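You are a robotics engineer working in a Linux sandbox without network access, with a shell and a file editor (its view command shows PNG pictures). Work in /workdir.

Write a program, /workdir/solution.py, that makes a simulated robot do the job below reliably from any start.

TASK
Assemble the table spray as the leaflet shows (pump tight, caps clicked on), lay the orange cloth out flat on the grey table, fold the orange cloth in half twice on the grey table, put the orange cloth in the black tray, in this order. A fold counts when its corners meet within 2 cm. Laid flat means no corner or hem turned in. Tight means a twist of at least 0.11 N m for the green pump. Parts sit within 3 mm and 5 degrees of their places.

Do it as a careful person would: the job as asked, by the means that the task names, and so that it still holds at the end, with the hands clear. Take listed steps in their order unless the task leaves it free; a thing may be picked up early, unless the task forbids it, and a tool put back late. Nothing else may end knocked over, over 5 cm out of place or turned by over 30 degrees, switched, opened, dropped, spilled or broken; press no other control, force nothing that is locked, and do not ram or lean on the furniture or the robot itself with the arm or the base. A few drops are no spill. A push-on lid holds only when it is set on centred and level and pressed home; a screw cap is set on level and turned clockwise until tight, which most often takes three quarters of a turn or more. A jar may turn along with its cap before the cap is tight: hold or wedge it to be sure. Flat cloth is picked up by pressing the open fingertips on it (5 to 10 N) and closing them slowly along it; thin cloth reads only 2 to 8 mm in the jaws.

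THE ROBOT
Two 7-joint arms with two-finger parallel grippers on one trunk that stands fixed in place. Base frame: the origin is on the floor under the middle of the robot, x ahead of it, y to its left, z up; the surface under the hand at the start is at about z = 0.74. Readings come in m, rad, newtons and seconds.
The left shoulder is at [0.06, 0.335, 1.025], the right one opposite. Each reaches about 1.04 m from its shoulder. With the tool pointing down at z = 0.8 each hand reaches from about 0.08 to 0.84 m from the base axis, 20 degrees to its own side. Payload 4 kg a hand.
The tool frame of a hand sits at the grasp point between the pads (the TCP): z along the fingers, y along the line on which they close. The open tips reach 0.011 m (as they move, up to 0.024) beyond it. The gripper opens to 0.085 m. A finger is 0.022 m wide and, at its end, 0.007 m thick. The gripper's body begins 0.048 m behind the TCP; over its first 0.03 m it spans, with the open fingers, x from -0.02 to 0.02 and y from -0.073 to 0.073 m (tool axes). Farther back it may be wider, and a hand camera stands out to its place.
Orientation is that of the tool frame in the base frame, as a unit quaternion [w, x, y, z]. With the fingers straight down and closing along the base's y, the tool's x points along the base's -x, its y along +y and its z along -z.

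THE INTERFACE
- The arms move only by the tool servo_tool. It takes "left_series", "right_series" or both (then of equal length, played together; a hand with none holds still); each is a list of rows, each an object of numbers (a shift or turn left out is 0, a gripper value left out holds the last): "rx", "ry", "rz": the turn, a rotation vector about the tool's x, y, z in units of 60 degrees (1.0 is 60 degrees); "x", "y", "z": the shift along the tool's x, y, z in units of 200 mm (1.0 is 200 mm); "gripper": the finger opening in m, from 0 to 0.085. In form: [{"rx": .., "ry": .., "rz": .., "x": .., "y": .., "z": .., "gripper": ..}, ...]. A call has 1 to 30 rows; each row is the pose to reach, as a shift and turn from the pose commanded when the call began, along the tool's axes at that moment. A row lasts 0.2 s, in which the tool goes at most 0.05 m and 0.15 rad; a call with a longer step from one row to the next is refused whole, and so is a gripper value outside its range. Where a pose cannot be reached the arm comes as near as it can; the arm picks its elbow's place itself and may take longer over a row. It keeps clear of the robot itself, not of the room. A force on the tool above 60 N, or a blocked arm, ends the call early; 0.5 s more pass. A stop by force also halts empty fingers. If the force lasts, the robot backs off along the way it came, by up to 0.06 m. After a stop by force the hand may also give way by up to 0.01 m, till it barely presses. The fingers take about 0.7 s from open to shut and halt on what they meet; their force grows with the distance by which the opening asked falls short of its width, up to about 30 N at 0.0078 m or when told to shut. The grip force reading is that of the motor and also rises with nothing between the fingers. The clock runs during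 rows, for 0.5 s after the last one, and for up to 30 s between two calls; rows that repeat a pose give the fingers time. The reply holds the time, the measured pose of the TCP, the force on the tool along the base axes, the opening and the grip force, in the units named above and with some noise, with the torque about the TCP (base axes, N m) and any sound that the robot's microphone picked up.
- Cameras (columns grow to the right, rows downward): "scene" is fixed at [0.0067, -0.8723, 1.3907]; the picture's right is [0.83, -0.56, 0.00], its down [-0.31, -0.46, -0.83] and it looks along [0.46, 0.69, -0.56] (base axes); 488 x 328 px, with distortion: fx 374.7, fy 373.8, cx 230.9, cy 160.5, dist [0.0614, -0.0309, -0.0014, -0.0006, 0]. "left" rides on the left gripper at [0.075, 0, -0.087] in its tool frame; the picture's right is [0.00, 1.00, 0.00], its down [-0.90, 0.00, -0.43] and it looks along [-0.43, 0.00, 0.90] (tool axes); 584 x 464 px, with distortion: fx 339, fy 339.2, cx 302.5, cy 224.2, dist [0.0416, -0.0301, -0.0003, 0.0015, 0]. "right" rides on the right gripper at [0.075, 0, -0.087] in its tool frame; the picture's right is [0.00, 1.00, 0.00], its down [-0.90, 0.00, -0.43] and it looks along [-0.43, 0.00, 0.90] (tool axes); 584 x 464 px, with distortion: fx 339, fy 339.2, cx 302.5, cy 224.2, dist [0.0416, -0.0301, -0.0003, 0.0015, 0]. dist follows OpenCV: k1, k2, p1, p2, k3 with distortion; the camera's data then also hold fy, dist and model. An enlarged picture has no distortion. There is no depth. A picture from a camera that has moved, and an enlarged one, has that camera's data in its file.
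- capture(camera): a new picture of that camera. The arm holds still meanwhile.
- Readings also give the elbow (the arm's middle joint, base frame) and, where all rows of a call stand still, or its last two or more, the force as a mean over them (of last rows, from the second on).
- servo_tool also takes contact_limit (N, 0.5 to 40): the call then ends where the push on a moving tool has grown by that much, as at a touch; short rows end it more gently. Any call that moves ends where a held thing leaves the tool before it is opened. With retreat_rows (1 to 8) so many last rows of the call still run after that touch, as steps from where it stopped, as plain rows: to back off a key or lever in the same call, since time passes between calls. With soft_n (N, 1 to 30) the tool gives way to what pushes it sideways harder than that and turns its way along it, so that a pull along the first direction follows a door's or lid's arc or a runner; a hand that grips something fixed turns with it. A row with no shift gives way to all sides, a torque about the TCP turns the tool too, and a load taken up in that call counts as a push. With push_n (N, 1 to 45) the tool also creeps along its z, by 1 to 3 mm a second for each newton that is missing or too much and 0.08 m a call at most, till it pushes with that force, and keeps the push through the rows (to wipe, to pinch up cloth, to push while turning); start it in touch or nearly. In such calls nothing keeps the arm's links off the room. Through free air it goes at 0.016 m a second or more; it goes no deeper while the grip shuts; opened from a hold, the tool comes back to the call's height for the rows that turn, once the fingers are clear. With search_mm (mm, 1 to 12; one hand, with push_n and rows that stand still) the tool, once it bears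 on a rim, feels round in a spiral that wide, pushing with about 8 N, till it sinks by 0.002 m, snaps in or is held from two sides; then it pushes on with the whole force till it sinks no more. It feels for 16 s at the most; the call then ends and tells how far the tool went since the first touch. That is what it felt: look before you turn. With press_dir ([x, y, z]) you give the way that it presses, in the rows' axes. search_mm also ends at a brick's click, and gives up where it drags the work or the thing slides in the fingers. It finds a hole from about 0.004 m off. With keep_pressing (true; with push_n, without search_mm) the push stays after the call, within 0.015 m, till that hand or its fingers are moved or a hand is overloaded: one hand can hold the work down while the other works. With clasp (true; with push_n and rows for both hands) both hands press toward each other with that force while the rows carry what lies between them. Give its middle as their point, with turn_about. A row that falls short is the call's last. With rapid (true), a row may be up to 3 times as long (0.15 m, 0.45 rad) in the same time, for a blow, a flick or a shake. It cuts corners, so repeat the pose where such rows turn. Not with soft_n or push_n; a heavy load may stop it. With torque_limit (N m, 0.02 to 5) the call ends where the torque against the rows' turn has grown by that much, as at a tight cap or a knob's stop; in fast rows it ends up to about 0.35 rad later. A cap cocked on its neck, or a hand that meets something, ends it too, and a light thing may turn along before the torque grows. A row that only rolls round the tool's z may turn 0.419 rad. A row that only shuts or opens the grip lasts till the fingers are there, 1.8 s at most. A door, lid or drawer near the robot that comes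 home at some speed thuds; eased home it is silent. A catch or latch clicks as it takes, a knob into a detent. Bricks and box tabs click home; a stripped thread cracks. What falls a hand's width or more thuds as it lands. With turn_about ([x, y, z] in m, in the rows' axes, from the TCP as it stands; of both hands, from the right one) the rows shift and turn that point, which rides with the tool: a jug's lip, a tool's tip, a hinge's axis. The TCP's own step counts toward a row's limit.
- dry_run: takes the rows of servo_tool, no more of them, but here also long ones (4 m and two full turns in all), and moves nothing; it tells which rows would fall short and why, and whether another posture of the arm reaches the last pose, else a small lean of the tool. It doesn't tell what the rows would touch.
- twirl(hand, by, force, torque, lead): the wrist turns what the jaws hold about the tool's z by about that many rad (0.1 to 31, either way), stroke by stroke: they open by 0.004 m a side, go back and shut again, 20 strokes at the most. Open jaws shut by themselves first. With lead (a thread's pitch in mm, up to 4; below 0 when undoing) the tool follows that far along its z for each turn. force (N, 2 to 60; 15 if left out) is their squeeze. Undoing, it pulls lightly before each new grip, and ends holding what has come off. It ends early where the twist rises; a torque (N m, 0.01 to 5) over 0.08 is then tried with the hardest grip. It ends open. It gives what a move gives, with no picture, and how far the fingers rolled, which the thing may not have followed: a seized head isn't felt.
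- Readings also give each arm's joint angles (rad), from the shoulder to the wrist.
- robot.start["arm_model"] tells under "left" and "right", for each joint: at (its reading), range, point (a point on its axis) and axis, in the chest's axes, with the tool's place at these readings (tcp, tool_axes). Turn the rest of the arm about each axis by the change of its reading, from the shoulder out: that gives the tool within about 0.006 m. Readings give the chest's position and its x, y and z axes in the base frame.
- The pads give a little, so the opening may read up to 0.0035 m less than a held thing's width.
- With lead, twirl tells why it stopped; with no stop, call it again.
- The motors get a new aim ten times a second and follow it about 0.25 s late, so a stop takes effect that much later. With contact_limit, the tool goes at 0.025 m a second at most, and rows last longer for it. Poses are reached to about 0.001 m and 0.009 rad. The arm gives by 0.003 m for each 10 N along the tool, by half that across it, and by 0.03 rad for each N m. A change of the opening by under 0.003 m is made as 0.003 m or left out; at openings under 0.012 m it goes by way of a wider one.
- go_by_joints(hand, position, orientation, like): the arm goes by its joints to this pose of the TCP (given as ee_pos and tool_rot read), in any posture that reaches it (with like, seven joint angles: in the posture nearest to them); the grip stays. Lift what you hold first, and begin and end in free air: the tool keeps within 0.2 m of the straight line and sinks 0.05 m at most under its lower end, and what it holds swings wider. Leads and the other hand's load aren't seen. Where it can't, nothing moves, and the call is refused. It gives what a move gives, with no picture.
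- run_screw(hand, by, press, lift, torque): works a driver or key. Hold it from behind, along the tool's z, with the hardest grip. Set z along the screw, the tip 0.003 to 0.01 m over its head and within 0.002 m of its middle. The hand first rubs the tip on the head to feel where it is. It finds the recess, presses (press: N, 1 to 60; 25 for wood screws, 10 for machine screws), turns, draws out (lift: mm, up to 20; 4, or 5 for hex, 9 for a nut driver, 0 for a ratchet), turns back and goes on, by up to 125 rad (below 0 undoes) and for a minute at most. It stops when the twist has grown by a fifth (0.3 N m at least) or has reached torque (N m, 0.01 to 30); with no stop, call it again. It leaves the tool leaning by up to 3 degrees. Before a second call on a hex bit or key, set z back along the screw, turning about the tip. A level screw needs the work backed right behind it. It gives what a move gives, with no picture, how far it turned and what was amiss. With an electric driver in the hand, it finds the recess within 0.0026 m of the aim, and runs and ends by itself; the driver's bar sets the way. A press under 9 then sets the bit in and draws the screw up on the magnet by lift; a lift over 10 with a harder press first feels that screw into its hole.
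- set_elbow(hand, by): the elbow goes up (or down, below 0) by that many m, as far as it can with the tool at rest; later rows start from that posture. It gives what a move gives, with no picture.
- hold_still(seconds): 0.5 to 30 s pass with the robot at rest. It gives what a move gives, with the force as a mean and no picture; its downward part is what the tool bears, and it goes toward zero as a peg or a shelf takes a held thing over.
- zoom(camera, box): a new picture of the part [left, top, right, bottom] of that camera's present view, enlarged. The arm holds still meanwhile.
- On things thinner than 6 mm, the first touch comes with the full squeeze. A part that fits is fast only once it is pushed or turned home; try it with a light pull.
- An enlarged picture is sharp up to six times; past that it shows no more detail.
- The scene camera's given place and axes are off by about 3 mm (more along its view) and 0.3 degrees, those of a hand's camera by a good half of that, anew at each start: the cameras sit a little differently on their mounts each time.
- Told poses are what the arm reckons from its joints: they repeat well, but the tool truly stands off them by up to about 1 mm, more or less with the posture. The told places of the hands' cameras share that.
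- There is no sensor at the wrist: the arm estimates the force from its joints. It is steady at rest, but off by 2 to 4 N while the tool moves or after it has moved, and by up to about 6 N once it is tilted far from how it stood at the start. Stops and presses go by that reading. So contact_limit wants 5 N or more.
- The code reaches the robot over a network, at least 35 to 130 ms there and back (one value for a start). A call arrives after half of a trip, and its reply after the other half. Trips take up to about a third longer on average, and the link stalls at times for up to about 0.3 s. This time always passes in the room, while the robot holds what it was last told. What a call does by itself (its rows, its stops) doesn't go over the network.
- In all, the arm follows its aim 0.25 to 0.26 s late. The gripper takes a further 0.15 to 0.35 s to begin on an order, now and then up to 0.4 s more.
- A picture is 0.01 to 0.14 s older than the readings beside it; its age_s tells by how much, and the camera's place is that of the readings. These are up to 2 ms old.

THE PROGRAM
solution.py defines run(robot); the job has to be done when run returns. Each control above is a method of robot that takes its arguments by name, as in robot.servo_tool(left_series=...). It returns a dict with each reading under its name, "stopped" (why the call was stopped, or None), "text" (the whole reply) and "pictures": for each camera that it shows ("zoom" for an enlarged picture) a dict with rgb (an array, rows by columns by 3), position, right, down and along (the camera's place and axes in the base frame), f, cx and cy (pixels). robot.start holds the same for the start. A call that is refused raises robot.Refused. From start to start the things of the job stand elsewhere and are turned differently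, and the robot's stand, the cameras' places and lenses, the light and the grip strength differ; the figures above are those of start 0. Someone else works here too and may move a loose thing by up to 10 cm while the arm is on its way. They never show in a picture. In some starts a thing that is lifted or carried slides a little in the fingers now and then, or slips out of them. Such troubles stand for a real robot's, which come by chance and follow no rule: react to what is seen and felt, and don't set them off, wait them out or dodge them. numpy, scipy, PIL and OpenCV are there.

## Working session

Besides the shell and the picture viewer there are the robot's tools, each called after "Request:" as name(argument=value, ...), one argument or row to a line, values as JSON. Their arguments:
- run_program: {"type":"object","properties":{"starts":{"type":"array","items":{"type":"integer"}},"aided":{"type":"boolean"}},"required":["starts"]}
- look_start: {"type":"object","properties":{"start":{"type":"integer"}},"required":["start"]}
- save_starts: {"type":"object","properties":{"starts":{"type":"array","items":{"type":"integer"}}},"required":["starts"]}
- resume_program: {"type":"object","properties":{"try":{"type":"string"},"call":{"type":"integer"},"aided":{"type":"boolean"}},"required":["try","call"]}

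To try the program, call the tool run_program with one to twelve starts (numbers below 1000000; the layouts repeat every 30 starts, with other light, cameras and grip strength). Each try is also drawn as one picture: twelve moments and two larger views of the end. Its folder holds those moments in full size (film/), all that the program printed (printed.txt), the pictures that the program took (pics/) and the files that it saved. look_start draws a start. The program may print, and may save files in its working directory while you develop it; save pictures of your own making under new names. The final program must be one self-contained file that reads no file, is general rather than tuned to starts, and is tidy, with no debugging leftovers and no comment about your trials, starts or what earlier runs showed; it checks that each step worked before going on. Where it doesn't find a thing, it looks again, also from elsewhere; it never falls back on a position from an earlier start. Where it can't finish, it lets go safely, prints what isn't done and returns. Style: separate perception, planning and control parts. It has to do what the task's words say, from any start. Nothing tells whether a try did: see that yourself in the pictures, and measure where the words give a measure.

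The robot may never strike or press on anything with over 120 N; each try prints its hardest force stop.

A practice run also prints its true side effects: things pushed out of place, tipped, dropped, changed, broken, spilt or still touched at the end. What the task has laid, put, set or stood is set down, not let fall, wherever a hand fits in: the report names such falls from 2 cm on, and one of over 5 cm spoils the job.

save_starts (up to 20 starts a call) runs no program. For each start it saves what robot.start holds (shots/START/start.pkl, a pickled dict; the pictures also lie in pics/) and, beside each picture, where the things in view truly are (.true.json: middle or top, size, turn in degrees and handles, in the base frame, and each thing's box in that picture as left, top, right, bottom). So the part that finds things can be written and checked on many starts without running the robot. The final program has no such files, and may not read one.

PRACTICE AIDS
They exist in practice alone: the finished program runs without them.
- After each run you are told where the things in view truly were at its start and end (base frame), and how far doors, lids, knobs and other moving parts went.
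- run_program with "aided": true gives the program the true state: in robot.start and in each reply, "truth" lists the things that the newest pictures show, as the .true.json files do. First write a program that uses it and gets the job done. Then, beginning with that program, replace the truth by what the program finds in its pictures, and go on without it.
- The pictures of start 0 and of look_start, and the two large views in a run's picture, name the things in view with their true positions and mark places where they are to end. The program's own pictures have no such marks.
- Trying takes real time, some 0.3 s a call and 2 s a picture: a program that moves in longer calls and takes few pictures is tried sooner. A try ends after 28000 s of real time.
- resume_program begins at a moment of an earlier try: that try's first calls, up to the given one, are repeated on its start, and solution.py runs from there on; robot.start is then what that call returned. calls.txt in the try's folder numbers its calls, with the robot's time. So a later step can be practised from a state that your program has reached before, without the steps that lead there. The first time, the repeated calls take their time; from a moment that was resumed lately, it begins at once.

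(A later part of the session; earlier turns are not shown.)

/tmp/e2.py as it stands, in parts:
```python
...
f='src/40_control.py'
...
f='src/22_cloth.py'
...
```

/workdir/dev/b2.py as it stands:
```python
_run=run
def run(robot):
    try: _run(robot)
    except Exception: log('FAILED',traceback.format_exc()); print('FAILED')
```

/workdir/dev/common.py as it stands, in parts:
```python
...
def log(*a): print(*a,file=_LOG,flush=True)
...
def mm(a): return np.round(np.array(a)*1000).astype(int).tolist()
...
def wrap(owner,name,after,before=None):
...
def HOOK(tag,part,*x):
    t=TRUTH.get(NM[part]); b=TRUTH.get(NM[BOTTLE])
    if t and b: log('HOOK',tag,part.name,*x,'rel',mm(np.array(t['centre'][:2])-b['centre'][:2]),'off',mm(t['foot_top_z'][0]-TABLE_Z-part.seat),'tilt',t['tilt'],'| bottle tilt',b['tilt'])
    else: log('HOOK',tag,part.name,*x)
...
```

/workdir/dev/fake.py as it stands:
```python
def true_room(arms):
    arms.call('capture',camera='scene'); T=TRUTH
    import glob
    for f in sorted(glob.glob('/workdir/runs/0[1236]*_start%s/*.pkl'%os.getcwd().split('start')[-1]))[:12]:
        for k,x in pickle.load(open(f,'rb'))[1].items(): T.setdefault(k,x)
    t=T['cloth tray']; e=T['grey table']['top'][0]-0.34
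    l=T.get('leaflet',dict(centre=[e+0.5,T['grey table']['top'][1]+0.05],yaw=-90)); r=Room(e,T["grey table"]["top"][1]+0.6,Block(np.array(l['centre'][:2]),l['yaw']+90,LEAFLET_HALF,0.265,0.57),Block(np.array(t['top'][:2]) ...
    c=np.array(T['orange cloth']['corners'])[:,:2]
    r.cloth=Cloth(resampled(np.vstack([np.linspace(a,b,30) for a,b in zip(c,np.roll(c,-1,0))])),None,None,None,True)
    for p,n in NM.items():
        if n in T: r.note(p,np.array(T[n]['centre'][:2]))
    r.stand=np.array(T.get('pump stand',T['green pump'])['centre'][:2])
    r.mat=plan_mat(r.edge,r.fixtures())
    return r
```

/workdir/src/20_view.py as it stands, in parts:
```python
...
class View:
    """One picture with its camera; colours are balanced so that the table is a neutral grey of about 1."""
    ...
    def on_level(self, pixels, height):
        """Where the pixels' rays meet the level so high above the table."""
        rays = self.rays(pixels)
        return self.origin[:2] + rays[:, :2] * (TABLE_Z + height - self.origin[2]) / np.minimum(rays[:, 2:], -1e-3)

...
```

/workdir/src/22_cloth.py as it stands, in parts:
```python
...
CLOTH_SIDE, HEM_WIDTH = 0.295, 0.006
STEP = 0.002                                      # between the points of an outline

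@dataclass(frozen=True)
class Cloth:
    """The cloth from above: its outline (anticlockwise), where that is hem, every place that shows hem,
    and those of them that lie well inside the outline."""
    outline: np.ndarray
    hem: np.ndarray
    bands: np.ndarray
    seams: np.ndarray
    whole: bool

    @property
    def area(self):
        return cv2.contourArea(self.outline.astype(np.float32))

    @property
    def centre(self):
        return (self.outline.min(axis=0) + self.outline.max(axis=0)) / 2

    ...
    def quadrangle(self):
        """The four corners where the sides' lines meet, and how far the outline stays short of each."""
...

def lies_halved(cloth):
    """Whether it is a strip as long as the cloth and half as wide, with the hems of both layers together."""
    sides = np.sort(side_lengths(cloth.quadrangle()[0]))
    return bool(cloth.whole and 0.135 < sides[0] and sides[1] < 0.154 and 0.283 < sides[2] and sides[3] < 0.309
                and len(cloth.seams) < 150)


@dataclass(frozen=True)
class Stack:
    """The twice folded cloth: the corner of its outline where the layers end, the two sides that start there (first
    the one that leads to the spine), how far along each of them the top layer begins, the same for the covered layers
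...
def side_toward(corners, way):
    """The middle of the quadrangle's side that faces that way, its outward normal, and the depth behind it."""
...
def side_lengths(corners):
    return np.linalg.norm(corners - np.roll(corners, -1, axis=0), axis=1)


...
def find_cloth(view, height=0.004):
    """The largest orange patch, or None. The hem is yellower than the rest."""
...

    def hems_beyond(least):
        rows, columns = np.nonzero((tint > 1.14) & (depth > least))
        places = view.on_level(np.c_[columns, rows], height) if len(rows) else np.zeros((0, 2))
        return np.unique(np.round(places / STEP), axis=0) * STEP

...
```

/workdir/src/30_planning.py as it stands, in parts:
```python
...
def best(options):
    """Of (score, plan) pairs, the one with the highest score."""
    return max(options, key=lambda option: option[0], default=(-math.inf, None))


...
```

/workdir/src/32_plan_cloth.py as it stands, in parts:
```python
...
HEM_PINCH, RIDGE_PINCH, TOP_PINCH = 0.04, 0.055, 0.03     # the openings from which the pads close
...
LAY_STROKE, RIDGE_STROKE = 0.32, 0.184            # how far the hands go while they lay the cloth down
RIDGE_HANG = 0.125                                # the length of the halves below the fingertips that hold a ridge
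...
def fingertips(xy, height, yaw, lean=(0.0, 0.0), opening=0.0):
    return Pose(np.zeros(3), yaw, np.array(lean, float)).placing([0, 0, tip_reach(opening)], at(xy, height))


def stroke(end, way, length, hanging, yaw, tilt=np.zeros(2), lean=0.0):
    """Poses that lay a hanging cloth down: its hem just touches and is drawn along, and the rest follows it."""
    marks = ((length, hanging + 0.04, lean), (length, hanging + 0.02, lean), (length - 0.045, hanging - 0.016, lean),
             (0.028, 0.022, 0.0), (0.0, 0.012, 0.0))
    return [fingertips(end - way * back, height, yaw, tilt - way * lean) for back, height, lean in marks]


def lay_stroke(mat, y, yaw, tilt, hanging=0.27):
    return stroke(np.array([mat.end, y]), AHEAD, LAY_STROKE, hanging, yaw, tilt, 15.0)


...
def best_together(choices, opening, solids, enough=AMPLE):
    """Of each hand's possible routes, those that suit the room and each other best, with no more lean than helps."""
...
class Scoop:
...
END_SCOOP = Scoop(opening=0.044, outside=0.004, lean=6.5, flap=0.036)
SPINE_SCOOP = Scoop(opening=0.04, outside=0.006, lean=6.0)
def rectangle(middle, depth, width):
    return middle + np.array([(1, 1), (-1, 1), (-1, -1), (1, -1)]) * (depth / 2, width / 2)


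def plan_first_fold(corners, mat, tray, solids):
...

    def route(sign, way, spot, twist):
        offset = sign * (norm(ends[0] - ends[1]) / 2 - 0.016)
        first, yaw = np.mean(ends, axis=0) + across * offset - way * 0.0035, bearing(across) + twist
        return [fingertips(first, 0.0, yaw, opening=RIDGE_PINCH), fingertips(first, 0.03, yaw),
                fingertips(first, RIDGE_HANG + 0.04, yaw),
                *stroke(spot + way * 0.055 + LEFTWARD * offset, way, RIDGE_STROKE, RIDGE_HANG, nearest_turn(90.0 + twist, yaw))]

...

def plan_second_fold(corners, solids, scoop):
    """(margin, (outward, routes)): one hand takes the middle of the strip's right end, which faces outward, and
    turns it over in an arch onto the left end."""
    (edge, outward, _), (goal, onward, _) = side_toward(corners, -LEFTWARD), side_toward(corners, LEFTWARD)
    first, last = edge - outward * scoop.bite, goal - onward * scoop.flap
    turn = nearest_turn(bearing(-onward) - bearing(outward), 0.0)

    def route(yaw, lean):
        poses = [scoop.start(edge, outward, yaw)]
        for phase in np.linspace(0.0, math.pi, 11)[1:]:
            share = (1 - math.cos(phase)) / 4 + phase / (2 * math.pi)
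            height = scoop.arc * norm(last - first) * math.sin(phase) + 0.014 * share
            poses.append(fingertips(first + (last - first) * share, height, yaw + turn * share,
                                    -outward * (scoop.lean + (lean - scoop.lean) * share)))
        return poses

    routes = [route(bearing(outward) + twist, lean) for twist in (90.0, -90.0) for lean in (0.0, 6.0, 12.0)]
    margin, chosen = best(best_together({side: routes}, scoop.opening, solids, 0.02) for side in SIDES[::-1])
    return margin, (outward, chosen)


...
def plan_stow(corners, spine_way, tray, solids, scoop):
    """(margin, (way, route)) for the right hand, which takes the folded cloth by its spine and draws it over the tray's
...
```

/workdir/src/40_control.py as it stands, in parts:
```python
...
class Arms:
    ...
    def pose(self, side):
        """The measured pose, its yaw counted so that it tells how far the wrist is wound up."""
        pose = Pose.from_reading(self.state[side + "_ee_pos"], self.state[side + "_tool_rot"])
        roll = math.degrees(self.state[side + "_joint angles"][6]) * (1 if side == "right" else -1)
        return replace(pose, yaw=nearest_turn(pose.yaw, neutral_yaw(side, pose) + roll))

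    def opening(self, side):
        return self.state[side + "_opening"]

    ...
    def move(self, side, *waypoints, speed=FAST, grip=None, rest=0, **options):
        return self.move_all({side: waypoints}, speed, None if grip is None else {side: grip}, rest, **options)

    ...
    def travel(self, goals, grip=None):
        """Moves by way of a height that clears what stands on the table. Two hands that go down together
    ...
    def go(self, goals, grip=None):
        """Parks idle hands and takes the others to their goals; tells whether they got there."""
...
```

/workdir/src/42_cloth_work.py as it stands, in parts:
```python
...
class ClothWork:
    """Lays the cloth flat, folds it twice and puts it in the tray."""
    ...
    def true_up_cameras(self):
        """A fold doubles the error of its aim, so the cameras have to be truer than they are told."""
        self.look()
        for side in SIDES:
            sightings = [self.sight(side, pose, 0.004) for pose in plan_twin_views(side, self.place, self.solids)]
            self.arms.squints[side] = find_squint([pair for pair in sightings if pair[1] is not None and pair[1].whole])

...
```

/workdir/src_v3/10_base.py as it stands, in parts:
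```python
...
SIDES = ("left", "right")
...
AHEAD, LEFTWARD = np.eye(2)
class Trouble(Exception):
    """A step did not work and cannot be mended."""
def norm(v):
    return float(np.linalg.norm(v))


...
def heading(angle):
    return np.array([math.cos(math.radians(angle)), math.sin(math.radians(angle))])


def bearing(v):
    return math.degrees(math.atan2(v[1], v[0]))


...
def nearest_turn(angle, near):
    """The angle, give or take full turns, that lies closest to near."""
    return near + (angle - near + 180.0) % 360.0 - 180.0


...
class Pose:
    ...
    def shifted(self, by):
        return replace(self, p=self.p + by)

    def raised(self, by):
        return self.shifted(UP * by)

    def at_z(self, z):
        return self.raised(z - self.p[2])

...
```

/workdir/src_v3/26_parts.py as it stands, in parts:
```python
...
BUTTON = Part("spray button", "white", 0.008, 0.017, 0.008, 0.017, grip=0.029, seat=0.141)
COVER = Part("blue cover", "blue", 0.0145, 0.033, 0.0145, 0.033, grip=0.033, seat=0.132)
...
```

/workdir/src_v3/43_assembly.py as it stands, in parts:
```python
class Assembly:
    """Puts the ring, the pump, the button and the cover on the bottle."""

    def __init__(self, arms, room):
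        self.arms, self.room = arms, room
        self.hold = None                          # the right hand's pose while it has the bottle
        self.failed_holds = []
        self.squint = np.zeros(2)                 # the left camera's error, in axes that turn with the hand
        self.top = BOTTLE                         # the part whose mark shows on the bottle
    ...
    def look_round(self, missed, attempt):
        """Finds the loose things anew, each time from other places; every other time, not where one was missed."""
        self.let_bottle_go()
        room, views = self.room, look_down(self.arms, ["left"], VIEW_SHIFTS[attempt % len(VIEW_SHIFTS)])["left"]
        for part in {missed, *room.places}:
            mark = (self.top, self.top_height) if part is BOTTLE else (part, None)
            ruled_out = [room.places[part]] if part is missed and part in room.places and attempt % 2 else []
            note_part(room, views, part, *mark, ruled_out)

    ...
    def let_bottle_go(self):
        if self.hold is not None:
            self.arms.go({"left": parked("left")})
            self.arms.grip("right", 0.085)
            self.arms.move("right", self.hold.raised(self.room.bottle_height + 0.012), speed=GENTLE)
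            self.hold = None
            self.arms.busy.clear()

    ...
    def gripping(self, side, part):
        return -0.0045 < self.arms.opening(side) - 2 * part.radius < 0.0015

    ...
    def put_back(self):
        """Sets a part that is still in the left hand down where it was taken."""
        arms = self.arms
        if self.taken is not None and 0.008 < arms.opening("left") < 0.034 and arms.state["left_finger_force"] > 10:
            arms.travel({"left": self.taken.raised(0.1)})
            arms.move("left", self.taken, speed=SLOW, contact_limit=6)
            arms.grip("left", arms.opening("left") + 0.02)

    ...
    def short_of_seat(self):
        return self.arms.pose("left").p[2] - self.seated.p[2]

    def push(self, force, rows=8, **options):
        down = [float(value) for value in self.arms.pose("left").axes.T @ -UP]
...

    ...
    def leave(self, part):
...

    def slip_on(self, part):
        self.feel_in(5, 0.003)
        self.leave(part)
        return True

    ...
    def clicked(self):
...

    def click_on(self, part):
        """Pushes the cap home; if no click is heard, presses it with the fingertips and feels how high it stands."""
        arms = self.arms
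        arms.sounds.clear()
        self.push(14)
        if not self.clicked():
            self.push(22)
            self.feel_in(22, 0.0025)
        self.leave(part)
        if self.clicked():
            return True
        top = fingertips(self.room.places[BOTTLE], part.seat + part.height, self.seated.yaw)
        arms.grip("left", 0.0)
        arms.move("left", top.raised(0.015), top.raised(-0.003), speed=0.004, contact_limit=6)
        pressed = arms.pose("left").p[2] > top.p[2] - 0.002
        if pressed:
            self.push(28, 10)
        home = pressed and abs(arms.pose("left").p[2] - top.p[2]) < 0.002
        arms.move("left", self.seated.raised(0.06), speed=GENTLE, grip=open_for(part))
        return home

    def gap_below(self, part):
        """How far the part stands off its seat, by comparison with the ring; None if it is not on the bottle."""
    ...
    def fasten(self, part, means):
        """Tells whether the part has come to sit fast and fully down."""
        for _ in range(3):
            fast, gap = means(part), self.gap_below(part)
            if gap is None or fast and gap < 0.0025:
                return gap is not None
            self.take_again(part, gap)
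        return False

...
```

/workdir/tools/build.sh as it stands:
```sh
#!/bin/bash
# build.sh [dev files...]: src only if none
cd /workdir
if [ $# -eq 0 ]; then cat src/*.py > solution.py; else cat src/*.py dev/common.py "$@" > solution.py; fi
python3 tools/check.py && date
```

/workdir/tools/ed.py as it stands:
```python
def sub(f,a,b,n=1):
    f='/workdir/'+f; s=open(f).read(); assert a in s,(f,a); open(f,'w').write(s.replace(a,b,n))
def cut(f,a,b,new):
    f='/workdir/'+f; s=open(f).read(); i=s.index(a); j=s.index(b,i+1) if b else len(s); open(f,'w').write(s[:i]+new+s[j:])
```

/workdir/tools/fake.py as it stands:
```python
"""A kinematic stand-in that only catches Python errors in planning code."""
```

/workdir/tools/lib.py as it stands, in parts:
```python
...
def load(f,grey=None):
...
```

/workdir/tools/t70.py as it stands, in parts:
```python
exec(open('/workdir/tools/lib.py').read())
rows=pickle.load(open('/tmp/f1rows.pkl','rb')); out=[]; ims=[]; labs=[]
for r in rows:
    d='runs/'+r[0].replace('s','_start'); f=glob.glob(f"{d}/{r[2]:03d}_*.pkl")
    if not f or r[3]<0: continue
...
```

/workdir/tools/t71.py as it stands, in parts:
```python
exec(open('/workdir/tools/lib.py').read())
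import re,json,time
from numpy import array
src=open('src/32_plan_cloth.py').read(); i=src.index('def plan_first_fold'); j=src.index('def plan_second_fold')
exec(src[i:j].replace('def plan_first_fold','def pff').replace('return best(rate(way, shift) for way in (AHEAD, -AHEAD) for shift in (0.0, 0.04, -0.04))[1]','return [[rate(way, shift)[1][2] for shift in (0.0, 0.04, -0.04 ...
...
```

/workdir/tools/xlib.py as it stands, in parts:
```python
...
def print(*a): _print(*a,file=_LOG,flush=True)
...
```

```bash
cd /workdir; python3 - <<'E'
exec(open('tools/ed.py').read())
sub('src/22_cloth.py','''    """The cloth from above: its outline (anticlockwise), where that is hem, every place that shows hem,
    and those of them that lie well inside the outline."""''','''    """The cloth from above: its outline (anticlockwise), where that is hem, every place that shows hem,
    those of them that lie well inside the outline, and the places where its shade changes steeply."""''')
sub('src/22_cloth.py','''    seams: np.ndarray
    whole''','''    seams: np.ndarray
    ripples: np.ndarray
    whole''')
cut('src/22_cloth.py','    def hems_beyond(least):','\n\n# ====' if False else None,'''    light = np.log(cv2.GaussianBlur(view.rgb[..., 0], (0, 0), 0.002 / pixel) + 0.01)
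    steep = np.hypot(*np.gradient(light)) / pixel > 10.0

    def places_of(mask, least_depth):
        rows, columns = np.nonzero(mask & (depth > least_depth))
        places = view.on_level(np.c_[columns, rows], height) if len(rows) else np.zeros((0, 2))
        return np.unique(np.round(places / STEP), axis=0) * STEP

    return Cloth(outline, hem, places_of(tint > 1.14, 0.002), places_of(tint > 1.14, 0.013), places_of(steep, 0.013),
                 not (hidden & inside).any())

''')
sub('dev/fake.py','None,None,None,True','None,None,None,None,True')
E
tail -32 src/22_cloth.py | head -22
cat > tools/t72.py <<'E'
exec(open('/workdir/tools/lib.py').read())
rows=pickle.load(open('/tmp/f1rows.pkl','rb')); out=[]
for r in rows:
    d='runs/'+r[0].replace('s','_start'); f=glob.glob(f"{d}/{r[2]:03d}_*.pkl")
    if not f or not r[4]: continue
    t=pickle.load(open(f[0],'rb')); v=View(t[0],t[2] if len(t)>2 else None); c=find_cloth(v,0.005); q=c.quadrangle()[0]
    cr=c.outline[~c.hem]
    far=np.count_nonzero(KDTree(cr).query(c.ripples)[0]>0.09) if len(c.ripples) else 0
    m,n,_=side_toward(q,-AHEAD*r[3]); far2=np.count_nonzero((m-c.ripples)@n<0.055)
    out.append((far2,far,len(c.ripples),r[0],r[2],r[5],r[-1]))
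for o in sorted(out,reverse=True)[:16]: print(*o)
print([o for o in out if o[5][0]>20])
print(sorted((o[-1][0],max(map(abs,o[5]))) for o in out)[:12])
E
python3 tools/t72.py
```

```text
    patches, _ = cv2.findContours(view.orange().astype(np.uint8), cv2.RETR_EXTERNAL, cv2.CHAIN_APPROX_NONE)
    if not patches:
        return None
    patch = max(patches, key=cv2.contourArea)
    outline = view.on_level(patch[:, 0], height)
    if len(patch) < 40 or not 0.003 < cv2.contourArea(outline.astype(np.float32)) < 0.3:
        return None
    outline = resampled(outline)
    inside = cv2.drawContours(np.zeros(view.clear.shape, np.uint8), [patch], -1, 1, -1)
    hidden = cv2.dilate(np.pad(~view.clear, 1, constant_values=True).astype(np.uint8), np.ones((5, 5)))[1:-1, 1:-1]

    pixel = (view.origin[2] - TABLE_Z) / view.matrix[0, 0]
    smooth = cv2.GaussianBlur(view.rgb, (0, 0), 0.0008 / pixel)
    tint = smooth[..., 1] / np.maximum(smooth[..., 0], 0.02)
    tint /= np.median(tint[inside > 0])
    along = np.roll(outline, -3, 0) - np.roll(outline, 3, 0)
    inward = np.c_[-along[:, 1], along[:, 0]] / np.maximum(np.linalg.norm(along, axis=1, keepdims=True), 1e-9)
    band = np.mean([view.sample(tint, on_table(outline + inward * depth, height)) for depth in (0.003, 0.0045)], axis=0)
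    hem = ndimage.uniform_filter1d(np.nan_to_num(band), 3, mode="wrap") > 1.11
    depth = cv2.distanceTransform(inside, cv2.DIST_L2, 3) * pixel

    light = np.log(cv2.GaussianBlur(view.rgb[..., 0], (0, 0), 0.002 / pixel) + 0.01)
890 890 1015 066s169 452 [26, 30] [147, 147]
582 582 582 066s170 264 [50, 27] [146, 149]
324 82 672 063s179 260 [-7, -5] [143, 145]
322 166 489 063s161 346 [3, -15] [147, 149]
278 0 793 054s127 202 [-7, -10] [145, 148]
264 0 1057 063s157 427 [-8, -4] [146, 147]
248 63 829 066s156 430 [-5, -11] [145, 149]
247 0 739 066s169 229 [-12, -1] [146, 148]
240 17 591 054s128 468 [-11, 5] [148, 149]
239 67 592 063s152 457 [-16, -1] [148, 149]
236 0 692 063s179 710 [-9, -7] [145, 146]
223 0 673 066s156 307 [-7, -7] [145, 148]
189 189 238 063s179 419 [5, 5] [140, 146]
164 167 539 066s169 316 [-6, 11] [148, 148]
157 21 1089 063s163 233 [-6, -13] [146, 146]
133 104 1081 063s171 520 [-10, -6] [143, 145]
[(np.int64(49), np.int64(26), 405, '066s160', 393, [36, 4], [137, 146]), (np.int64(890), np.int64(890), 1015, '066s169', 452, [26, 30], [147, 147]), (np.int64(582), np.int64(582), 582, '066s170', 264, [50, 27], [146, 149])]
[(136, 3), (136, 3), (137, 3), (137, 36), (138, 3), (138, 9), (139, 2), (139, 3), (139, 6), (140, 5), (141, 2), (142, 4)]
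```

```bash
cd /workdir; python3 - <<'E'
exec(open('tools/ed.py').read())
sub('src/22_cloth.py','''    steep = np.hypot(*np.gradient(light)) / pixel > 10.0
''','''    off_hem = cv2.distanceTransform((tint <= 1.14).astype(np.uint8), cv2.DIST_L2, 3) * pixel
    steep = (np.hypot(*np.gradient(light)) / pixel > 8.0) & (off_hem > 0.006)
''')
E
python3 tools/t72.py | head -12; sed -i 's/pixel > 8.0/pixel > 6.0/' src/22_cloth.py; python3 tools/t72.py | head -12
```

```text
1050 1050 1296 066s169 452 [26, 30] [147, 147]
754 754 761 066s170 264 [50, 27] [146, 149]
351 351 646 063s179 419 [5, 5] [140, 146]
228 228 874 063s159 195 [4, 2] [149, 149]
219 225 402 063s159 577 [0, 7] [147, 149]
215 215 1830 054s121 348 [14, 5] [143, 144]
192 192 1058 054s122 484 [5, 1] [147, 148]
190 190 706 066s169 316 [-6, 11] [148, 148]
184 184 1632 063s159 328 [2, 2] [139, 148]
177 177 1895 054s120 281 [4, 4] [142, 143]
176 176 941 066s150 344 [5, 5] [149, 149]
160 129 1356 063s171 520 [-10, -6] [143, 145]
1320 1320 1943 066s169 452 [26, 30] [147, 147]
993 993 1140 066s170 264 [50, 27] [146, 149]
591 612 1264 063s159 577 [0, 7] [147, 149]
544 535 2257 063s159 328 [2, 2] [139, 148]
539 539 1291 063s179 419 [5, 5] [140, 146]
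489 489 1816 054s122 484 [5, 1] [147, 148]
481 483 1562 063s159 195 [4, 2] [149, 149]
453 340 2131 063s171 520 [-10, -6] [143, 145]
432 424 2270 054s121 348 [14, 5] [143, 144]
406 410 1408 066s169 316 [-6, 11] [148, 148]
394 397 850 054s122 414 [2, -5] [147, 149]
391 386 2345 054s120 281 [4, 4] [142, 143]
```

```bash
cd /workdir; python3 - <<'E'
exec(open('tools/ed.py').read())
sub('src/22_cloth.py','pixel > 6.0','pixel > 9.0')
cut('src/22_cloth.py','def lies_halved','@dataclass(frozen=True)\nclass Stack','''def lies_halved(cloth):
    """Whether it is a strip as long as the cloth and half as wide, with the hems of both layers together on the near
    side. A lower hem that is turned under shows as a ripple in the top layer."""
    corners = cloth.quadrangle()[0]
    sides, (edge, outward, _) = np.sort(side_lengths(corners)), side_toward(corners, -AHEAD)
    return bool(cloth.whole and 0.135 < sides[0] and sides[1] < 0.154 and 0.283 < sides[2] and sides[3] < 0.309
                and len(cloth.seams) < 150 and np.count_nonzero((edge - cloth.ripples) @ outward < 0.055) < 250)


''')
cut('src/32_plan_cloth.py','    def route(sign, way, spot, twist):','def plan_second_fold','''    def route(sign, spot, twist):
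        offset = sign * (norm(ends[0] - ends[1]) / 2 - 0.016)
        first, yaw = np.mean(ends, axis=0) + across * offset - AHEAD * 0.0035, bearing(across) + twist
        return [fingertips(first, 0.0, yaw, opening=RIDGE_PINCH), fingertips(first, 0.03, yaw),
                fingertips(first, RIDGE_HANG + 0.04, yaw),
                *stroke(spot + (0.055, offset), RIDGE_STROKE, RIDGE_HANG, nearest_turn(90.0 + twist, yaw))]

    def rate(shift):
        spot, half = mat.centre + AHEAD * shift, CLOTH_SIDE / 2
        margin, routes = best_together({side: [route(sign, spot, twist) for twist in (0.0, 180.0)]
                                        for side, sign in zip(SIDES, (1, -1))}, RIDGE_PINCH, solids)
        second = plan_second_fold(rectangle(spot, half, CLOTH_SIDE), solids, END_SCOOP)[0]
        stowing = plan_stow(rectangle(spot + LEFTWARD * half / 2, half, half), -LEFTWARD, tray, solids, SPINE_SCOOP)[0]
        worth = min(margin, second, stowing, 0.004) + 0.05 * min(margin, second, stowing, 0.02) - 0.01 * abs(shift)
        return worth, (margin, routes)

    return best(map(rate, (0.0, 0.04, -0.04)))[1]


''')
sub('src/32_plan_cloth.py','def stroke(end, way, length,','def stroke(end, length,')
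sub('src/32_plan_cloth.py','''"""Poses that lay a hanging cloth down: its hem just touches and is drawn along, and the rest follows it."""''','''"""Poses that lay a hanging cloth down, away from the robot: its hem just touches, and the rest follows it."""''')
sub('src/32_plan_cloth.py','fingertips(end - way * back, height, yaw, tilt - way * lean) for back, height, lean in marks','fingertips(end - AHEAD * back, height, yaw, tilt - AHEAD * lean) for back, height, lean in marks')
sub('src/32_plan_cloth.py','stroke(np.array([mat.end, y]), AHEAD, LAY_STROKE','stroke(np.array([mat.end, y]), LAY_STROKE')

sub('src/43_assembly.py','class Assembly:','''PROBES = [0.003 * heading(angle) for angle in range(0, 360, 60)]     # where a cap is tried if it bears on a rim


class Assembly:''')
sub('src/43_assembly.py','''            arms.travel({"left": self.taken.raised(0.1)})
''','''            self.let_bottle_go()
            if not arms.go({"left": self.taken.raised(0.1)}):
                raise Trouble("a part cannot be put back")
''')
cut('src/43_assembly.py','    def click_on(self, part):','        self.leave(part)\n        if self.clicked():','''    def push_home(self):
        """Tells whether the cap in the hand has clicked or gone down to its seat."""
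        for force in (14, 22):
            if not self.clicked():
                self.push(force)
        return self.clicked() or self.short_of_seat() < 0.001

    def push_home_beside(self, shift):
        arms, aim = self.arms, self.seated.shifted(np.r_[shift, 0.0])
        lifted = arms.pose("left").raised(0.006)
        arms.move("left", lifted, aim.at_z(lifted.p[2]), speed=0.003, rest=1)
        arms.move("left", aim, speed=0.004, contact_limit=6)
        return self.push_home()

    def click_on(self, part):
        """Pushes the cap home, and keeps hold of it if it finds no way on. If it goes down with no click, presses it
        with the fingertips and feels how high it stands."""
        arms = self.arms
        arms.sounds.clear()
        if not (self.push_home() or any(map(self.push_home_beside, PROBES))):
            return False
''')
sub('src/43_assembly.py','''            fast, gap = means(part), self.gap_below(part)
''','''            fast = means(part)
            if self.gripping("left", part):
                self.put_back()
                return False
            gap = self.gap_below(part)
''')
open('dev/m1.py','w').write('''
_gp=grip_pose; _ST=int(os.getcwd().split('start')[-1]) if 'start' in os.getcwd() else int(time.time())
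_R=np.random.default_rng(int(time.time())); _OFF={BUTTON:0.0035*heading(_R.uniform(0,360)),COVER:0.003*heading(_R.uniform(0,360))}
log('OFFSETS',_ST,os.getcwd(),[mm(x) for x in _OFF.values()])
def grip_pose(part,xy,underside,*a):
    return _gp(part,xy+(_OFF[part] if part in _OFF and underside>0.1 else 0),underside,*a)
wrap(Assembly,'push_home',lambda r,A:HOOK('push',COVER if A.arms.opening('left')>0.02 else BUTTON,r,mm(A.short_of_seat())))
''')
E
grep -n "stroke(" src/*.py | cut -c1-150; tools/build.sh dev/m1.py dev/b2.py; sed -n '/def click_on/,/def gap_below/p' src/43_assembly.py; python3 tools/t72.py | head -5
```

```text
src/32_plan_cloth.py:28:def stroke(end, length, hanging, yaw, tilt=np.zeros(2), lean=0.0):
src/32_plan_cloth.py:35:def lay_stroke(mat, y, yaw, tilt, hanging=0.27):
src/32_plan_cloth.py:36:    return stroke(np.array([mat.end, y]), LAY_STROKE, hanging, yaw, tilt, 15.0)
src/32_plan_cloth.py:69:        hands = min(max(fitness(side, [*lay_stroke(mat, y, yaw, np.zeros(2))[::4],
src/32_plan_cloth.py:165:                                  *lay_stroke(mat, places[side], yaw + turn, inward * (12.0 if span < 0.2 else 0.0))[::4]]
src/32_plan_cloth.py:205:                        *lay_stroke(mat, y, yaw, np.zeros(2), hanging)] for yaw in np.arange(0.0, 360.0, 45.0)]}
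src/32_plan_cloth.py:252:                *stroke(spot + (0.055, offset), RIDGE_STROKE, RIDGE_HANG, nearest_turn(90.0 + twist, yaw))]
src/42_cloth_work.py:152:        self.draw_down({side: lay_stroke(mat, y, plan.hangs[side].yaw, plan.hangs[side].lean, hanging)
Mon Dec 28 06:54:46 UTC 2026
    def click_on(self, part):
        """Pushes the cap home, and keeps hold of it if it finds no way on. If it goes down with no click, presses it
        with the fingertips and feels how high it stands."""
        arms = self.arms
        arms.sounds.clear()
        if not (self.push_home() or any(map(self.push_home_beside, PROBES))):
            return False
        self.leave(part)
        if self.clicked():
            return True
        top = fingertips(self.room.places[BOTTLE], part.seat + part.height, self.seated.yaw)
        arms.grip("left", 0.0)
        arms.move("left", top.raised(0.015), top.raised(-0.003), speed=0.004, contact_limit=6)
        pressed = arms.pose("left").p[2] > top.p[2] - 0.002
        if pressed:
            self.push(28, 10)
        home = pressed and abs(arms.pose("left").p[2] - top.p[2]) < 0.002
        arms.move("left", self.seated.raised(0.06), speed=GENTLE, grip=open_for(part))
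        return home

    def gap_below(self, part):
962 962 1116 066s169 452 [26, 30] [147, 147]
650 650 650 066s170 264 [50, 27] [146, 149]
285 285 402 063s179 419 [5, 5] [140, 146]
152 152 1654 054s121 348 [14, 5] [143, 144]
147 147 572 066s169 316 [-6, 11] [148, 148]
```

```bash
cd /workdir; sed -i 's/self.clicked() or self.short_of_seat() < 0.001/self.clicked() or self.short_of_seat() < 0.002/' src/43_assembly.py; cat >> dev/m1.py <<'E'
def _only_look(W):
    W.true_up_cameras()
ClothWork.run=_only_look
E
tools/build.sh dev/m1.py dev/b2.py
```

```text
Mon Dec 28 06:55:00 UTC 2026
```

Request:
run_program(
  starts=[153,943,957,912,906,983],
  aided=true,
)

```text
start 153: the program ran to its end; ended at 852 s after 396 calls; force stops 0; side effects: none; picture: runs/072_start153/film.png
truly, at the start (base frame, m): white mister bottle middle [0.367, 0.284, 0.803], turned -67.0 degrees; yellow neck ring middle [0.313, 0.147, 0.744], turned 90.0 degrees; green pump middle [0.508, 0.28, 0.809], turned -93.0 degrees; spray button middle [0.467, 0.029, 0.748], turned 136.0 degrees; blue cover middle [0.441, 0.196, 0.756], turned -66.0 degrees; orange cloth middle [0.429, -0.045, 0.755], its own corners [[0.487, 0.044, 0.745], [0.511, -0.065, 0.741], [0.527, -0.143, 0.744], [0.269, -0.046, 0.746]], 39% lying open; grey table top [0.53, -0.06, 0.74], turned -90.0 degrees; cloth tray top [0.359, -0.364, 0.744], turned -127.0 degrees; pump stand middle [0.508, 0.28, 0.786], turned -93.0 degrees; leaflet middle [0.744, -0.027, 0.873], turned -92.0 degrees; black tray middle [0.359, -0.364, 0.755], turned -127.0 degrees
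truly, at the end (base frame, m): white mister bottle middle [0.29, 0.334, 0.803], turned -64.0 degrees; yellow neck ring middle [0.29, 0.334, 0.847], turned 92.0 degrees; green pump middle [0.29, 0.334, 0.829], turned -133.0 degrees; spray button middle [0.431, 0.482, 0.748], turned -40.0 degrees; blue cover middle [0.441, 0.196, 0.756], turned -66.0 degrees; orange cloth middle [0.422, -0.143, 0.752], its own corners [[0.41, -0.134, 0.753], [0.341, -0.054, 0.741], [0.281, -0.147, 0.741], [0.421, -0.12, 0.757]], 33% lying open; grey table top [0.53, -0.06, 0.74], turned -90.0 degrees; cloth tray top [0.359, -0.364, 0.744], turned -127.0 degrees; black tray middle [0.359, -0.364, 0.755], turned -127.0 degrees; pump stand middle [0.508, 0.28, 0.786], turned -93.0 degrees
The left arm keeps its posture: it found no way there; nothing moved
The left arm keeps its posture: it found no way there; nothing moved
Stopped: the spray button cannot be taken. Not done: assembling the spray; laying the cloth flat, folding it twice and putting it in the tray.

start 943: the program ran to its end; ended at 659 s after 307 calls; force stops 0; side effects: none; picture: runs/072_start943/film.png
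truly, at the start (base frame, m): white mister bottle middle [0.424, 0.259, 0.803], turned -6.0 degrees; yellow neck ring middle [0.473, 0.333, 0.744], turned 42.0 degrees; green pump middle [0.35, 0.341, 0.809], turned -121.0 degrees; spray button middle [0.631, 0.387, 0.748], turned 74.0 degrees; blue cover middle [0.535, 0.168, 0.756], turned -140.0 degrees; orange cloth middle [0.406, 0.005, 0.755], its own corners [[0.512, 0.032, 0.752], [0.445, -0.045, 0.741], [0.461, -0.091, 0.747], [0.26, 0.072, 0.745]], 39% lying open; grey table top [0.53, 0.04, 0.74], turned -90.0 degrees; cloth tray top [0.334, -0.278, 0.744], turned -98.0 degrees; pump stand middle [0.35, 0.341, 0.786], turned -121.0 degrees; black tray middle [0.334, -0.278, 0.755], turned -98.0 degrees; leaflet middle [0.708, 0.115, 0.873], turned -86.0 degrees
truly, at the end (base frame, m): white mister bottle middle [0.424, 0.259, 0.803], turned -6.0 degrees; yellow neck ring middle [0.424, 0.259, 0.847], turned 24.0 degrees; green pump middle [0.424, 0.259, 0.829], turned -135.0 degrees; blue cover middle [0.424, 0.259, 0.888], turned -145.0 degrees; orange cloth middle [0.416, -0.06, 0.753], its own corners [[0.383, -0.055, 0.764], [0.25, -0.103, 0.755], [0.467, -0.092, 0.799], [0.419, 0.051, 0.742]], 33% lying open; grey table top [0.53, 0.04, 0.74], turned -90.0 degrees; cloth tray top [0.334, -0.278, 0.744], turned -98.0 degrees; pump stand middle [0.35, 0.341, 0.786], turned -121.0 degrees; black tray middle [0.334, -0.278, 0.755], turned -98.0 degrees
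Stopped: the blue cover cannot be taken. Not done: assembling the spray; laying the cloth flat, folding it twice and putting it in the tray.

start 957: the program ran to its end; ended at 726 s after 323 calls; force stops 0; side effects: none; picture: runs/072_start957/film.png
truly, at the start (base frame, m): white mister bottle middle [0.39, 0.115, 0.803], turned 171.0 degrees; yellow neck ring middle [0.312, 0.258, 0.744], turned -153.0 degrees; green pump middle [0.384, 0.205, 0.809], turned -100.0 degrees; spray button middle [0.352, 0.057, 0.748], turned -67.0 degrees; blue cover middle [0.458, 0.084, 0.756], turned 93.0 degrees; orange cloth middle [0.376, -0.148, 0.756], its own corners [[0.462, -0.1, 0.745], [0.424, -0.191, 0.744], [0.442, -0.251, 0.741], [0.213, -0.144, 0.743]], 33% lying open; grey table top [0.53, -0.11, 0.74], turned -90.0 degrees; cloth tray top [0.387, -0.397, 0.744], turned -94.0 degrees; pump stand middle [0.384, 0.205, 0.786], turned -100.0 degrees; black tray middle [0.387, -0.397, 0.755], turned -94.0 degrees; leaflet middle [0.727, 0.088, 0.873], turned -98.0 degrees
truly, at the end (base frame, m): white mister bottle middle [0.291, 0.052, 0.803], turned 165.0 degrees; yellow neck ring middle [0.291, 0.053, 0.847], turned 168.0 degrees; green pump middle [0.291, 0.052, 0.829], turned -106.0 degrees; spray button middle [0.346, 0.141, 0.748], turned -51.0 degrees; blue cover middle [0.458, 0.084, 0.756], turned 93.0 degrees; orange cloth middle [0.411, -0.21, 0.758], its own corners [[0.472, -0.238, 0.75], [0.326, -0.214, 0.743], [0.405, -0.22, 0.777], [0.473, -0.202, 0.748]], 19% lying open; grey table top [0.53, -0.11, 0.74], turned -90.0 degrees; cloth tray top [0.387, -0.397, 0.744], turned -94.0 degrees; black tray middle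 [0.387, -0.397, 0.755], turned -94.0 degrees; teal cup lid middle [0.48, 0.855, 0.765], turned -90.0 degrees; pump stand middle [0.384, 0.205, 0.786], turned -100.0 degrees
Stopped: the spray button cannot be taken. Not done: assembling the spray; laying the cloth flat, folding it twice and putting it in the tray.

start 912: the program ran to its end; ended at 817 s after 417 calls; force stops 0; side effects: none; picture: runs/072_start912/film.png
truly, at the start (base frame, m): white mister bottle middle [0.477, 0.346, 0.803], turned 151.0 degrees; yellow neck ring middle [0.474, 0.426, 0.744], turned -2.0 degrees; green pump middle [0.713, 0.402, 0.809], turned -74.0 degrees; spray button middle [0.553, 0.462, 0.748], turned -132.0 degrees; blue cover middle [0.556, 0.256, 0.756], turned -129.0 degrees; orange cloth middle [0.525, 0.131, 0.755], its own corners [[0.615, 0.16, 0.756], [0.598, 0.072, 0.743], [0.581, 0.101, 0.753], [0.37, 0.145, 0.764]], 36% lying open; grey table top [0.68, 0.09, 0.74], turned -90.0 degrees; cloth tray top [0.542, -0.263, 0.744], turned -85.0 degrees; pump stand middle [0.713, 0.402, 0.786], turned -74.0 degrees
truly, at the end (base frame, m): white mister bottle middle [0.476, 0.399, 0.803], turned 154.0 degrees; yellow neck ring middle [0.476, 0.4, 0.847], turned 48.0 degrees; green pump middle [0.476, 0.399, 0.829], turned -102.0 degrees; spray button middle [0.556, 0.464, 0.748], turned -174.0 degrees; blue cover middle [0.556, 0.256, 0.756], turned -129.0 degrees; orange cloth middle [0.522, -0.094, 0.751], its own corners [[0.35, -0.053, 0.748], [0.506, -0.155, 0.742], [0.579, -0.021, 0.765], [0.463, -0.151, 0.741]], 35% lying open; grey table top [0.68, 0.09, 0.74], turned -90.0 degrees; cloth tray top [0.542, -0.263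, 0.744], turned -85.0 degrees; pump stand middle [0.713, 0.402, 0.786], turned -74.0 degrees; black tray middle [0.542, -0.263, 0.755], turned -85.0 degrees
Stopped: the spray button cannot be taken. Not done: assembling the spray; laying the cloth flat, folding it twice and putting it in the tray.

start 906: the program ran to its end; ended at 391 s after 171 calls; force stops 0; side effects: none; picture: runs/072_start906/film.png
truly, at the start (base frame, m): white mister bottle middle [0.586, 0.31, 0.803], turned -48.0 degrees; yellow neck ring middle [0.293, 0.21, 0.744], turned 6.0 degrees; green pump middle [0.377, 0.262, 0.809], turned -62.0 degrees; spray button middle [0.503, 0.217, 0.748], turned -129.0 degrees; blue cover middle [0.362, 0.364, 0.756], turned 56.0 degrees; orange cloth middle [0.41, 0.094, 0.759], its own corners [[0.485, 0.142, 0.746], [0.447, 0.043, 0.741], [0.499, 0.047, 0.741], [0.333, 0.065, 0.785]], 24% lying open; grey table top [0.53, 0.04, 0.74], turned -90.0 degrees; cloth tray top [0.376, -0.266, 0.744], turned -106.0 degrees; pump stand middle [0.377, 0.262, 0.786], turned -62.0 degrees; black tray middle [0.376, -0.266, 0.755], turned -106.0 degrees; leaflet middle [0.747, 0.134, 0.873], turned -94.0 degrees
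truly, at the end (base frame, m): white mister bottle middle [0.575, 0.384, 0.803], turned -47.0 degrees; yellow neck ring middle [0.575, 0.385, 0.847], turned 66.0 degrees; green pump middle [0.575, 0.384, 0.829], turned -77.0 degrees; blue cover middle [0.575, 0.384, 0.888], turned -93.0 degrees; orange cloth middle [0.41, 0.094, 0.759], its own corners [[0.485, 0.142, 0.746], [0.447, 0.043, 0.741], [0.499, 0.047, 0.741], [0.333, 0.065, 0.785]], 24% lying open; grey table top [0.53, 0.04, 0.74], turned -90.0 degrees; cloth tray top [0.376, -0.266, 0.744], turned -106.0 degrees; pump stand middle [0.377, 0.262, 0.786], turned -62.0 degrees; black tray middle [0.376, -0.266, 0.755], turned -106.0 degrees
The spray is assembled, and the cloth lies in the tray, folded twice.

start 983: the program ran to its end; ended at 744 s after 319 calls; force stops 0; side effects: none; picture: runs/072_start983/film.png
truly, at the start (base frame, m): white mister bottle middle [0.472, 0.23, 0.803], turned 112.0 degrees; yellow neck ring middle [0.297, 0.326, 0.744], turned 121.0 degrees; green pump middle [0.424, 0.36, 0.809], turned -126.0 degrees; spray button middle [0.358, 0.215, 0.748], turned 150.0 degrees; blue cover middle [0.507, 0.165, 0.756], turned 162.0 degrees; orange cloth middle [0.375, 0.019, 0.756], its own corners [[0.466, 0.069, 0.746], [0.45, -0.03, 0.744], [0.444, -0.09, 0.759], [0.218, 0.043, 0.745]], 31% lying open; grey table top [0.53, 0.04, 0.74], turned -90.0 degrees; cloth tray top [0.331, -0.237, 0.744], turned -103.0 degrees; pump stand middle [0.424, 0.36, 0.786], turned -126.0 degrees; leaflet middle [0.668, 0.068, 0.873], turned -85.0 degrees; black tray middle [0.331, -0.237, 0.755], turned -103.0 degrees
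truly, at the end (base frame, m): white mister bottle middle [0.472, 0.23, 0.803], turned 111.0 degrees; yellow neck ring middle [0.472, 0.23, 0.847], turned 45.0 degrees; green pump middle [0.472, 0.23, 0.829], turned -141.0 degrees; spray button middle [0.544, 0.202, 0.748], turned 169.0 degrees; blue cover middle [0.507, 0.165, 0.756], turned 162.0 degrees; orange cloth middle [0.431, -0.023, 0.753], its own corners [[0.414, -0.026, 0.768], [0.309, -0.036, 0.741], [0.36, -0.031, 0.758], [0.381, -0.059, 0.758]], 26% lying open; grey table top [0.53, 0.04, 0.74], turned -90.0 degrees; cloth tray top [0.331, -0.237, 0.744], turned -103.0 degrees; pump stand middle [0.424, 0.36, 0.786], turned -126.0 degrees; black tray middle [0.331, -0.237, 0.755], turned -103.0 degrees
Stopped: the spray button cannot be taken. Not done: assembling the spray; laying the cloth flat, folding it twice and putting it in the tray.
```

```bash
cd /workdir; for d in runs/067*; do echo == $d; grep -v '^  \[' $d/log.txt | grep -v -E '^(ROOM|MAT|UNWOUND|TOOK|HOOK (bears|gap) (yel|gre))' | cut -c1-125 | sed 's/| bottle tilt 0//'; done
```

```text
== runs/067*grep: runs/067*/log.txt: No such file or directory
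```

```bash
cd /workdir; for d in runs/072*; do echo == $d; grep -v '^  \[' $d/log.txt | grep -v -E '^(ROOM|MAT|UNWOUND|STAGE|PINCH|HOOK (bears|gap) (yel|gre)|TOOK (yel|gre))' | cut -c1-125 | sed 's/| bottle tilt 0//' | head -20; done
```

```text
== runs/072_start153
OFFSETS 153 /workdir/runs/072_start153 [[3, -2], [0, -3]]
STATION [0.2911 0.3347]
HELD True 0 104
SEARCHED spray button 0
SEEN aside t 278.4 sides [213, 240, 93, 260] gaps [56, 10, 11, 2] area 0.0346 hem 0.75 0 True | true 0.39 err1 236 err2 276 t
SEEN aside t 325.6 sides [200, 93, 234, 104] gaps [17, 0, 34, 0] area 0.0243 hem 0.31 76 True | true 0.27 err1 62 err2 225 tr
SEARCHED spray button 1
TOOK spray button 0.0
HELD True 0 104
HOOK bears spray button True rel [3, -2] off 7 tilt 1 
HOOK push spray button True -2 rel [11, -3] off -5 tilt 41 | bottle tilt 1
HOOK gap spray button 0.0 rel [142, 148] off -143 tilt 90 | bottle tilt 1
HOOK push spray button True -6 rel [141, 148] off -143 tilt 90 
HOOK gap spray button 0.0 rel [141, 148] off -143 tilt 90 
HOOK push spray button True -6 rel [141, 148] off -143 tilt 90 
HOOK gap spray button 0.0 rel [141, 148] off -143 tilt 90 
STATION None
SEARCHED spray button 0
SEEN aside t 511.5 sides [200, 93, 234, 103] gaps [17, 0, 35, 0] area 0.0241 hem 0.32 70 True | true 0.27 err1 62 err2 225 tr
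SEEN aside t 559.1 sides [159, 102, 152, 72] gaps [21, 3, 4, 2] area 0.0144 hem 0.29 10 True | true 0.16 err1 27 err2 66 tray
== runs/072_start906
OFFSETS 906 /workdir/runs/072_start906 [[-3, 0], [2, -2]]
STATION None
HELD True 0 96
TOOK spray button 0.0
HELD True 0 96
HOOK bears spray button True rel [-3, 1] off 7 tilt 0 
HOOK push spray button True 0 rel [0, 0] off 0 tilt 0 
HOOK gap spray button 0.0 rel [0, 0] off 0 tilt 0 
TOOK blue cover 0.0
HOOK bears blue cover True rel [4, -1] off 8 tilt 0 
HOOK push blue cover False 8 rel [4, -1] off 7 tilt 1 
HOOK push blue cover False 7 rel [5, -2] off 7 tilt 1 
HOOK push blue cover True 0 rel [2, 0] off -1 tilt 1 | bottle tilt 1
HOOK gap blue cover -0.0015999999999999973 rel [1, 0] off 0 tilt 0 
SEEN  t 358.8 sides [184, 177, 125, 110] gaps [3, 33, 10, 0] area 0.0204 hem 0.20 264 True | true 0.24 err1 167 err2 170 tray
SQUINT 2 [1.4 2. ] [(array([0.403, 0.091, 1.199]), [411, 92]), (array([0.404, 0.093, 1.2  ]), [414, 89])]
SQUINT 2 [-0.8 -1. ] [(array([0.403, 0.092, 1.201]), [413, 90]), (array([0.402, 0.094, 1.202]), [411, 91])]
== runs/072_start912
OFFSETS 912 /workdir/runs/072_start912 [[3, -2], [0, -3]]
STATION None
HELD True 0 24
TOOK spray button 0.0
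HOOK bears spray button True rel [3, 0] off 7 tilt 1 
HOOK push spray button False 2 rel [8, -1] off -1 tilt 26 | bottle tilt 1
HOOK push spray button True -4 rel [14, -2] off -7 tilt 28 | bottle tilt 1
GONE left spray button
HOOK gap spray button None rel [-16, -101] off -141 tilt 0 | bottle tilt 1
STATION [0.516 0.437]
SEARCHED spray button 0
SEEN aside t 313.2 sides [238, 140, 182, 124] gaps [0, 9, 4, 26] area 0.0313 hem 0.58 125 True | true 0.36 err1 216 err2 245 
SEEN aside t 353.5 sides [173, 118, 177, 107] gaps [3, 0, 0, 4] area 0.0238 hem 0.48 114 True | true 0.26 err1 89 err2 136 tr
SEARCHED spray button 1
TOOK spray button 0.0
HELD True 0 24
HOOK bears spray button True rel [4, -2] off 7 tilt 2 
HOOK push spray button False 6 rel [7, 0] off 4 tilt 5 
HOOK push spray button True -1 rel [11, -1] off -2 tilt 5 
GONE left spray button
== runs/072_start943
OFFSETS 943 /workdir/runs/072_start943 [[-3, 0], [2, -2]]
STATION None
HELD True 0 40
TOOK spray button 0.0
HOOK bears spray button True rel [-3, 0] off 7 tilt 1 
HOOK push spray button True 0 rel [1, 0] off 0 tilt 1 
HOOK gap spray button 0.0 rel [0, 0] off 0 tilt 0 
TOOK blue cover 0.0
HOOK bears blue cover True rel [2, -2] off 8 tilt 0 
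HOOK push blue cover True -2 rel [3, -1] off -2 tilt 7 | bottle tilt 1
HOOK gap blue cover -0.0005999999999999998 rel [0, 0] off 0 tilt 0 
HOOK push blue cover True -1 rel [0, -1] off -1 tilt 1 
HOOK gap blue cover -0.0005999999999999998 rel [0, 0] off 0 tilt 0 
HOOK push blue cover True -1 rel [0, -1] off -1 tilt 0 
HOOK gap blue cover -0.0005999999999999998 rel [0, 0] off 0 tilt 0 
STATION None
SEARCHED blue cover 0
SEEN aside t 357.4 sides [226, 174, 32, 210] gaps [4, 6, 6, 0] area 0.0335 hem 0.62 0 True | true 0.39 err1 255 err2 259 tray
SEEN aside t 416.1 sides [95, 175, 173, 170] gaps [0, 18, 3, 28] area 0.0200 hem 0.40 25 True | true 0.24 err1 69 err2 153 tr
SEARCHED blue cover 1
== runs/072_start957
OFFSETS 957 /workdir/runs/072_start957 [[-2, 3], [3, -1]]
STATION None
HELD True 0 120
TOOK spray button 0.0
HELD True 0 40
HOOK bears spray button True rel [-2, 3] off 7 tilt 0 
HOOK push spray button False 7 rel [-1, 3] off 6 tilt 1 
HOOK push spray button False 6 rel [0, 5] off 6 tilt 1 
HOOK push spray button False 6 rel [1, 6] off 6 tilt 1 
HOOK push spray button True -5 rel [-8, 11] off -6 tilt 24 
GONE left spray button
HOOK gap spray button None rel [-46, 27] off -144 tilt 90 
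STATION [0.2975 0.053 ]
SEARCHED spray button 0
SEEN aside t 376.9 sides [136, 126, 268, 169] gaps [0, 3, 12, 8] area 0.0282 hem 0.58 83 True | true 0.33 err1 253 err2 253 t
SEEN aside t 421.4 sides [217, 100, 194, 132] gaps [13, 32, 4, 12] area 0.0234 hem 0.48 0 True | true 0.27 err1 72 err2 122 t
SEARCHED spray button 1
SEARCHED spray button 2
SEARCHED spray button 3
SEEN aside t 509.5 sides [216, 101, 198, 132] gaps [12, 33, 4, 16] area 0.0234 hem 0.48 0 True | true 0.27 err1 72 err2 122 t
== runs/072_start983
OFFSETS 983 /workdir/runs/072_start983 [[3, -2], [0, -3]]
STATION None
HELD True 0 32
TOOK spray button 0.0
HELD True 0 8
HOOK bears spray button True rel [3, -1] off 7 tilt 1 
HOOK push spray button False 6 rel [6, -2] off 5 tilt 4 
HOOK push spray button False 6 rel [5, -1] off 5 tilt 5 
HOOK push spray button True -1 rel [11, -1] off -3 tilt 16 
GONE left spray button
HOOK gap spray button None rel [72, -28] off -143 tilt 90 
STATION None
SEARCHED spray button 0
SEEN aside t 386.9 sides [117, 176, 277, 132] gaps [0, 2, 27, 0] area 0.0270 hem 0.48 36 True | true 0.31 err1 249 err2 262 t
SEEN aside t 431.3 sides [235, 106, 237, 87] gaps [34, 2, 5, 0] area 0.0242 hem 0.34 0 True | true 0.28 err1 71 err2 162 tray
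SEARCHED spray button 1
SEARCHED spray button 2
SEARCHED spray button 3
SEEN aside t 510.4 sides [234, 107, 237, 86] gaps [34, 2, 6, 0] area 0.0241 hem 0.33 0 True | true 0.28 err1 71 err2 162 tray
SEEN aside t 563.0 sides [139, 109, 153, 108] gaps [5, 21, 0, 15] area 0.0161 hem 0.34 1 True | true 0.18 err1 62 err2 64 tra
```

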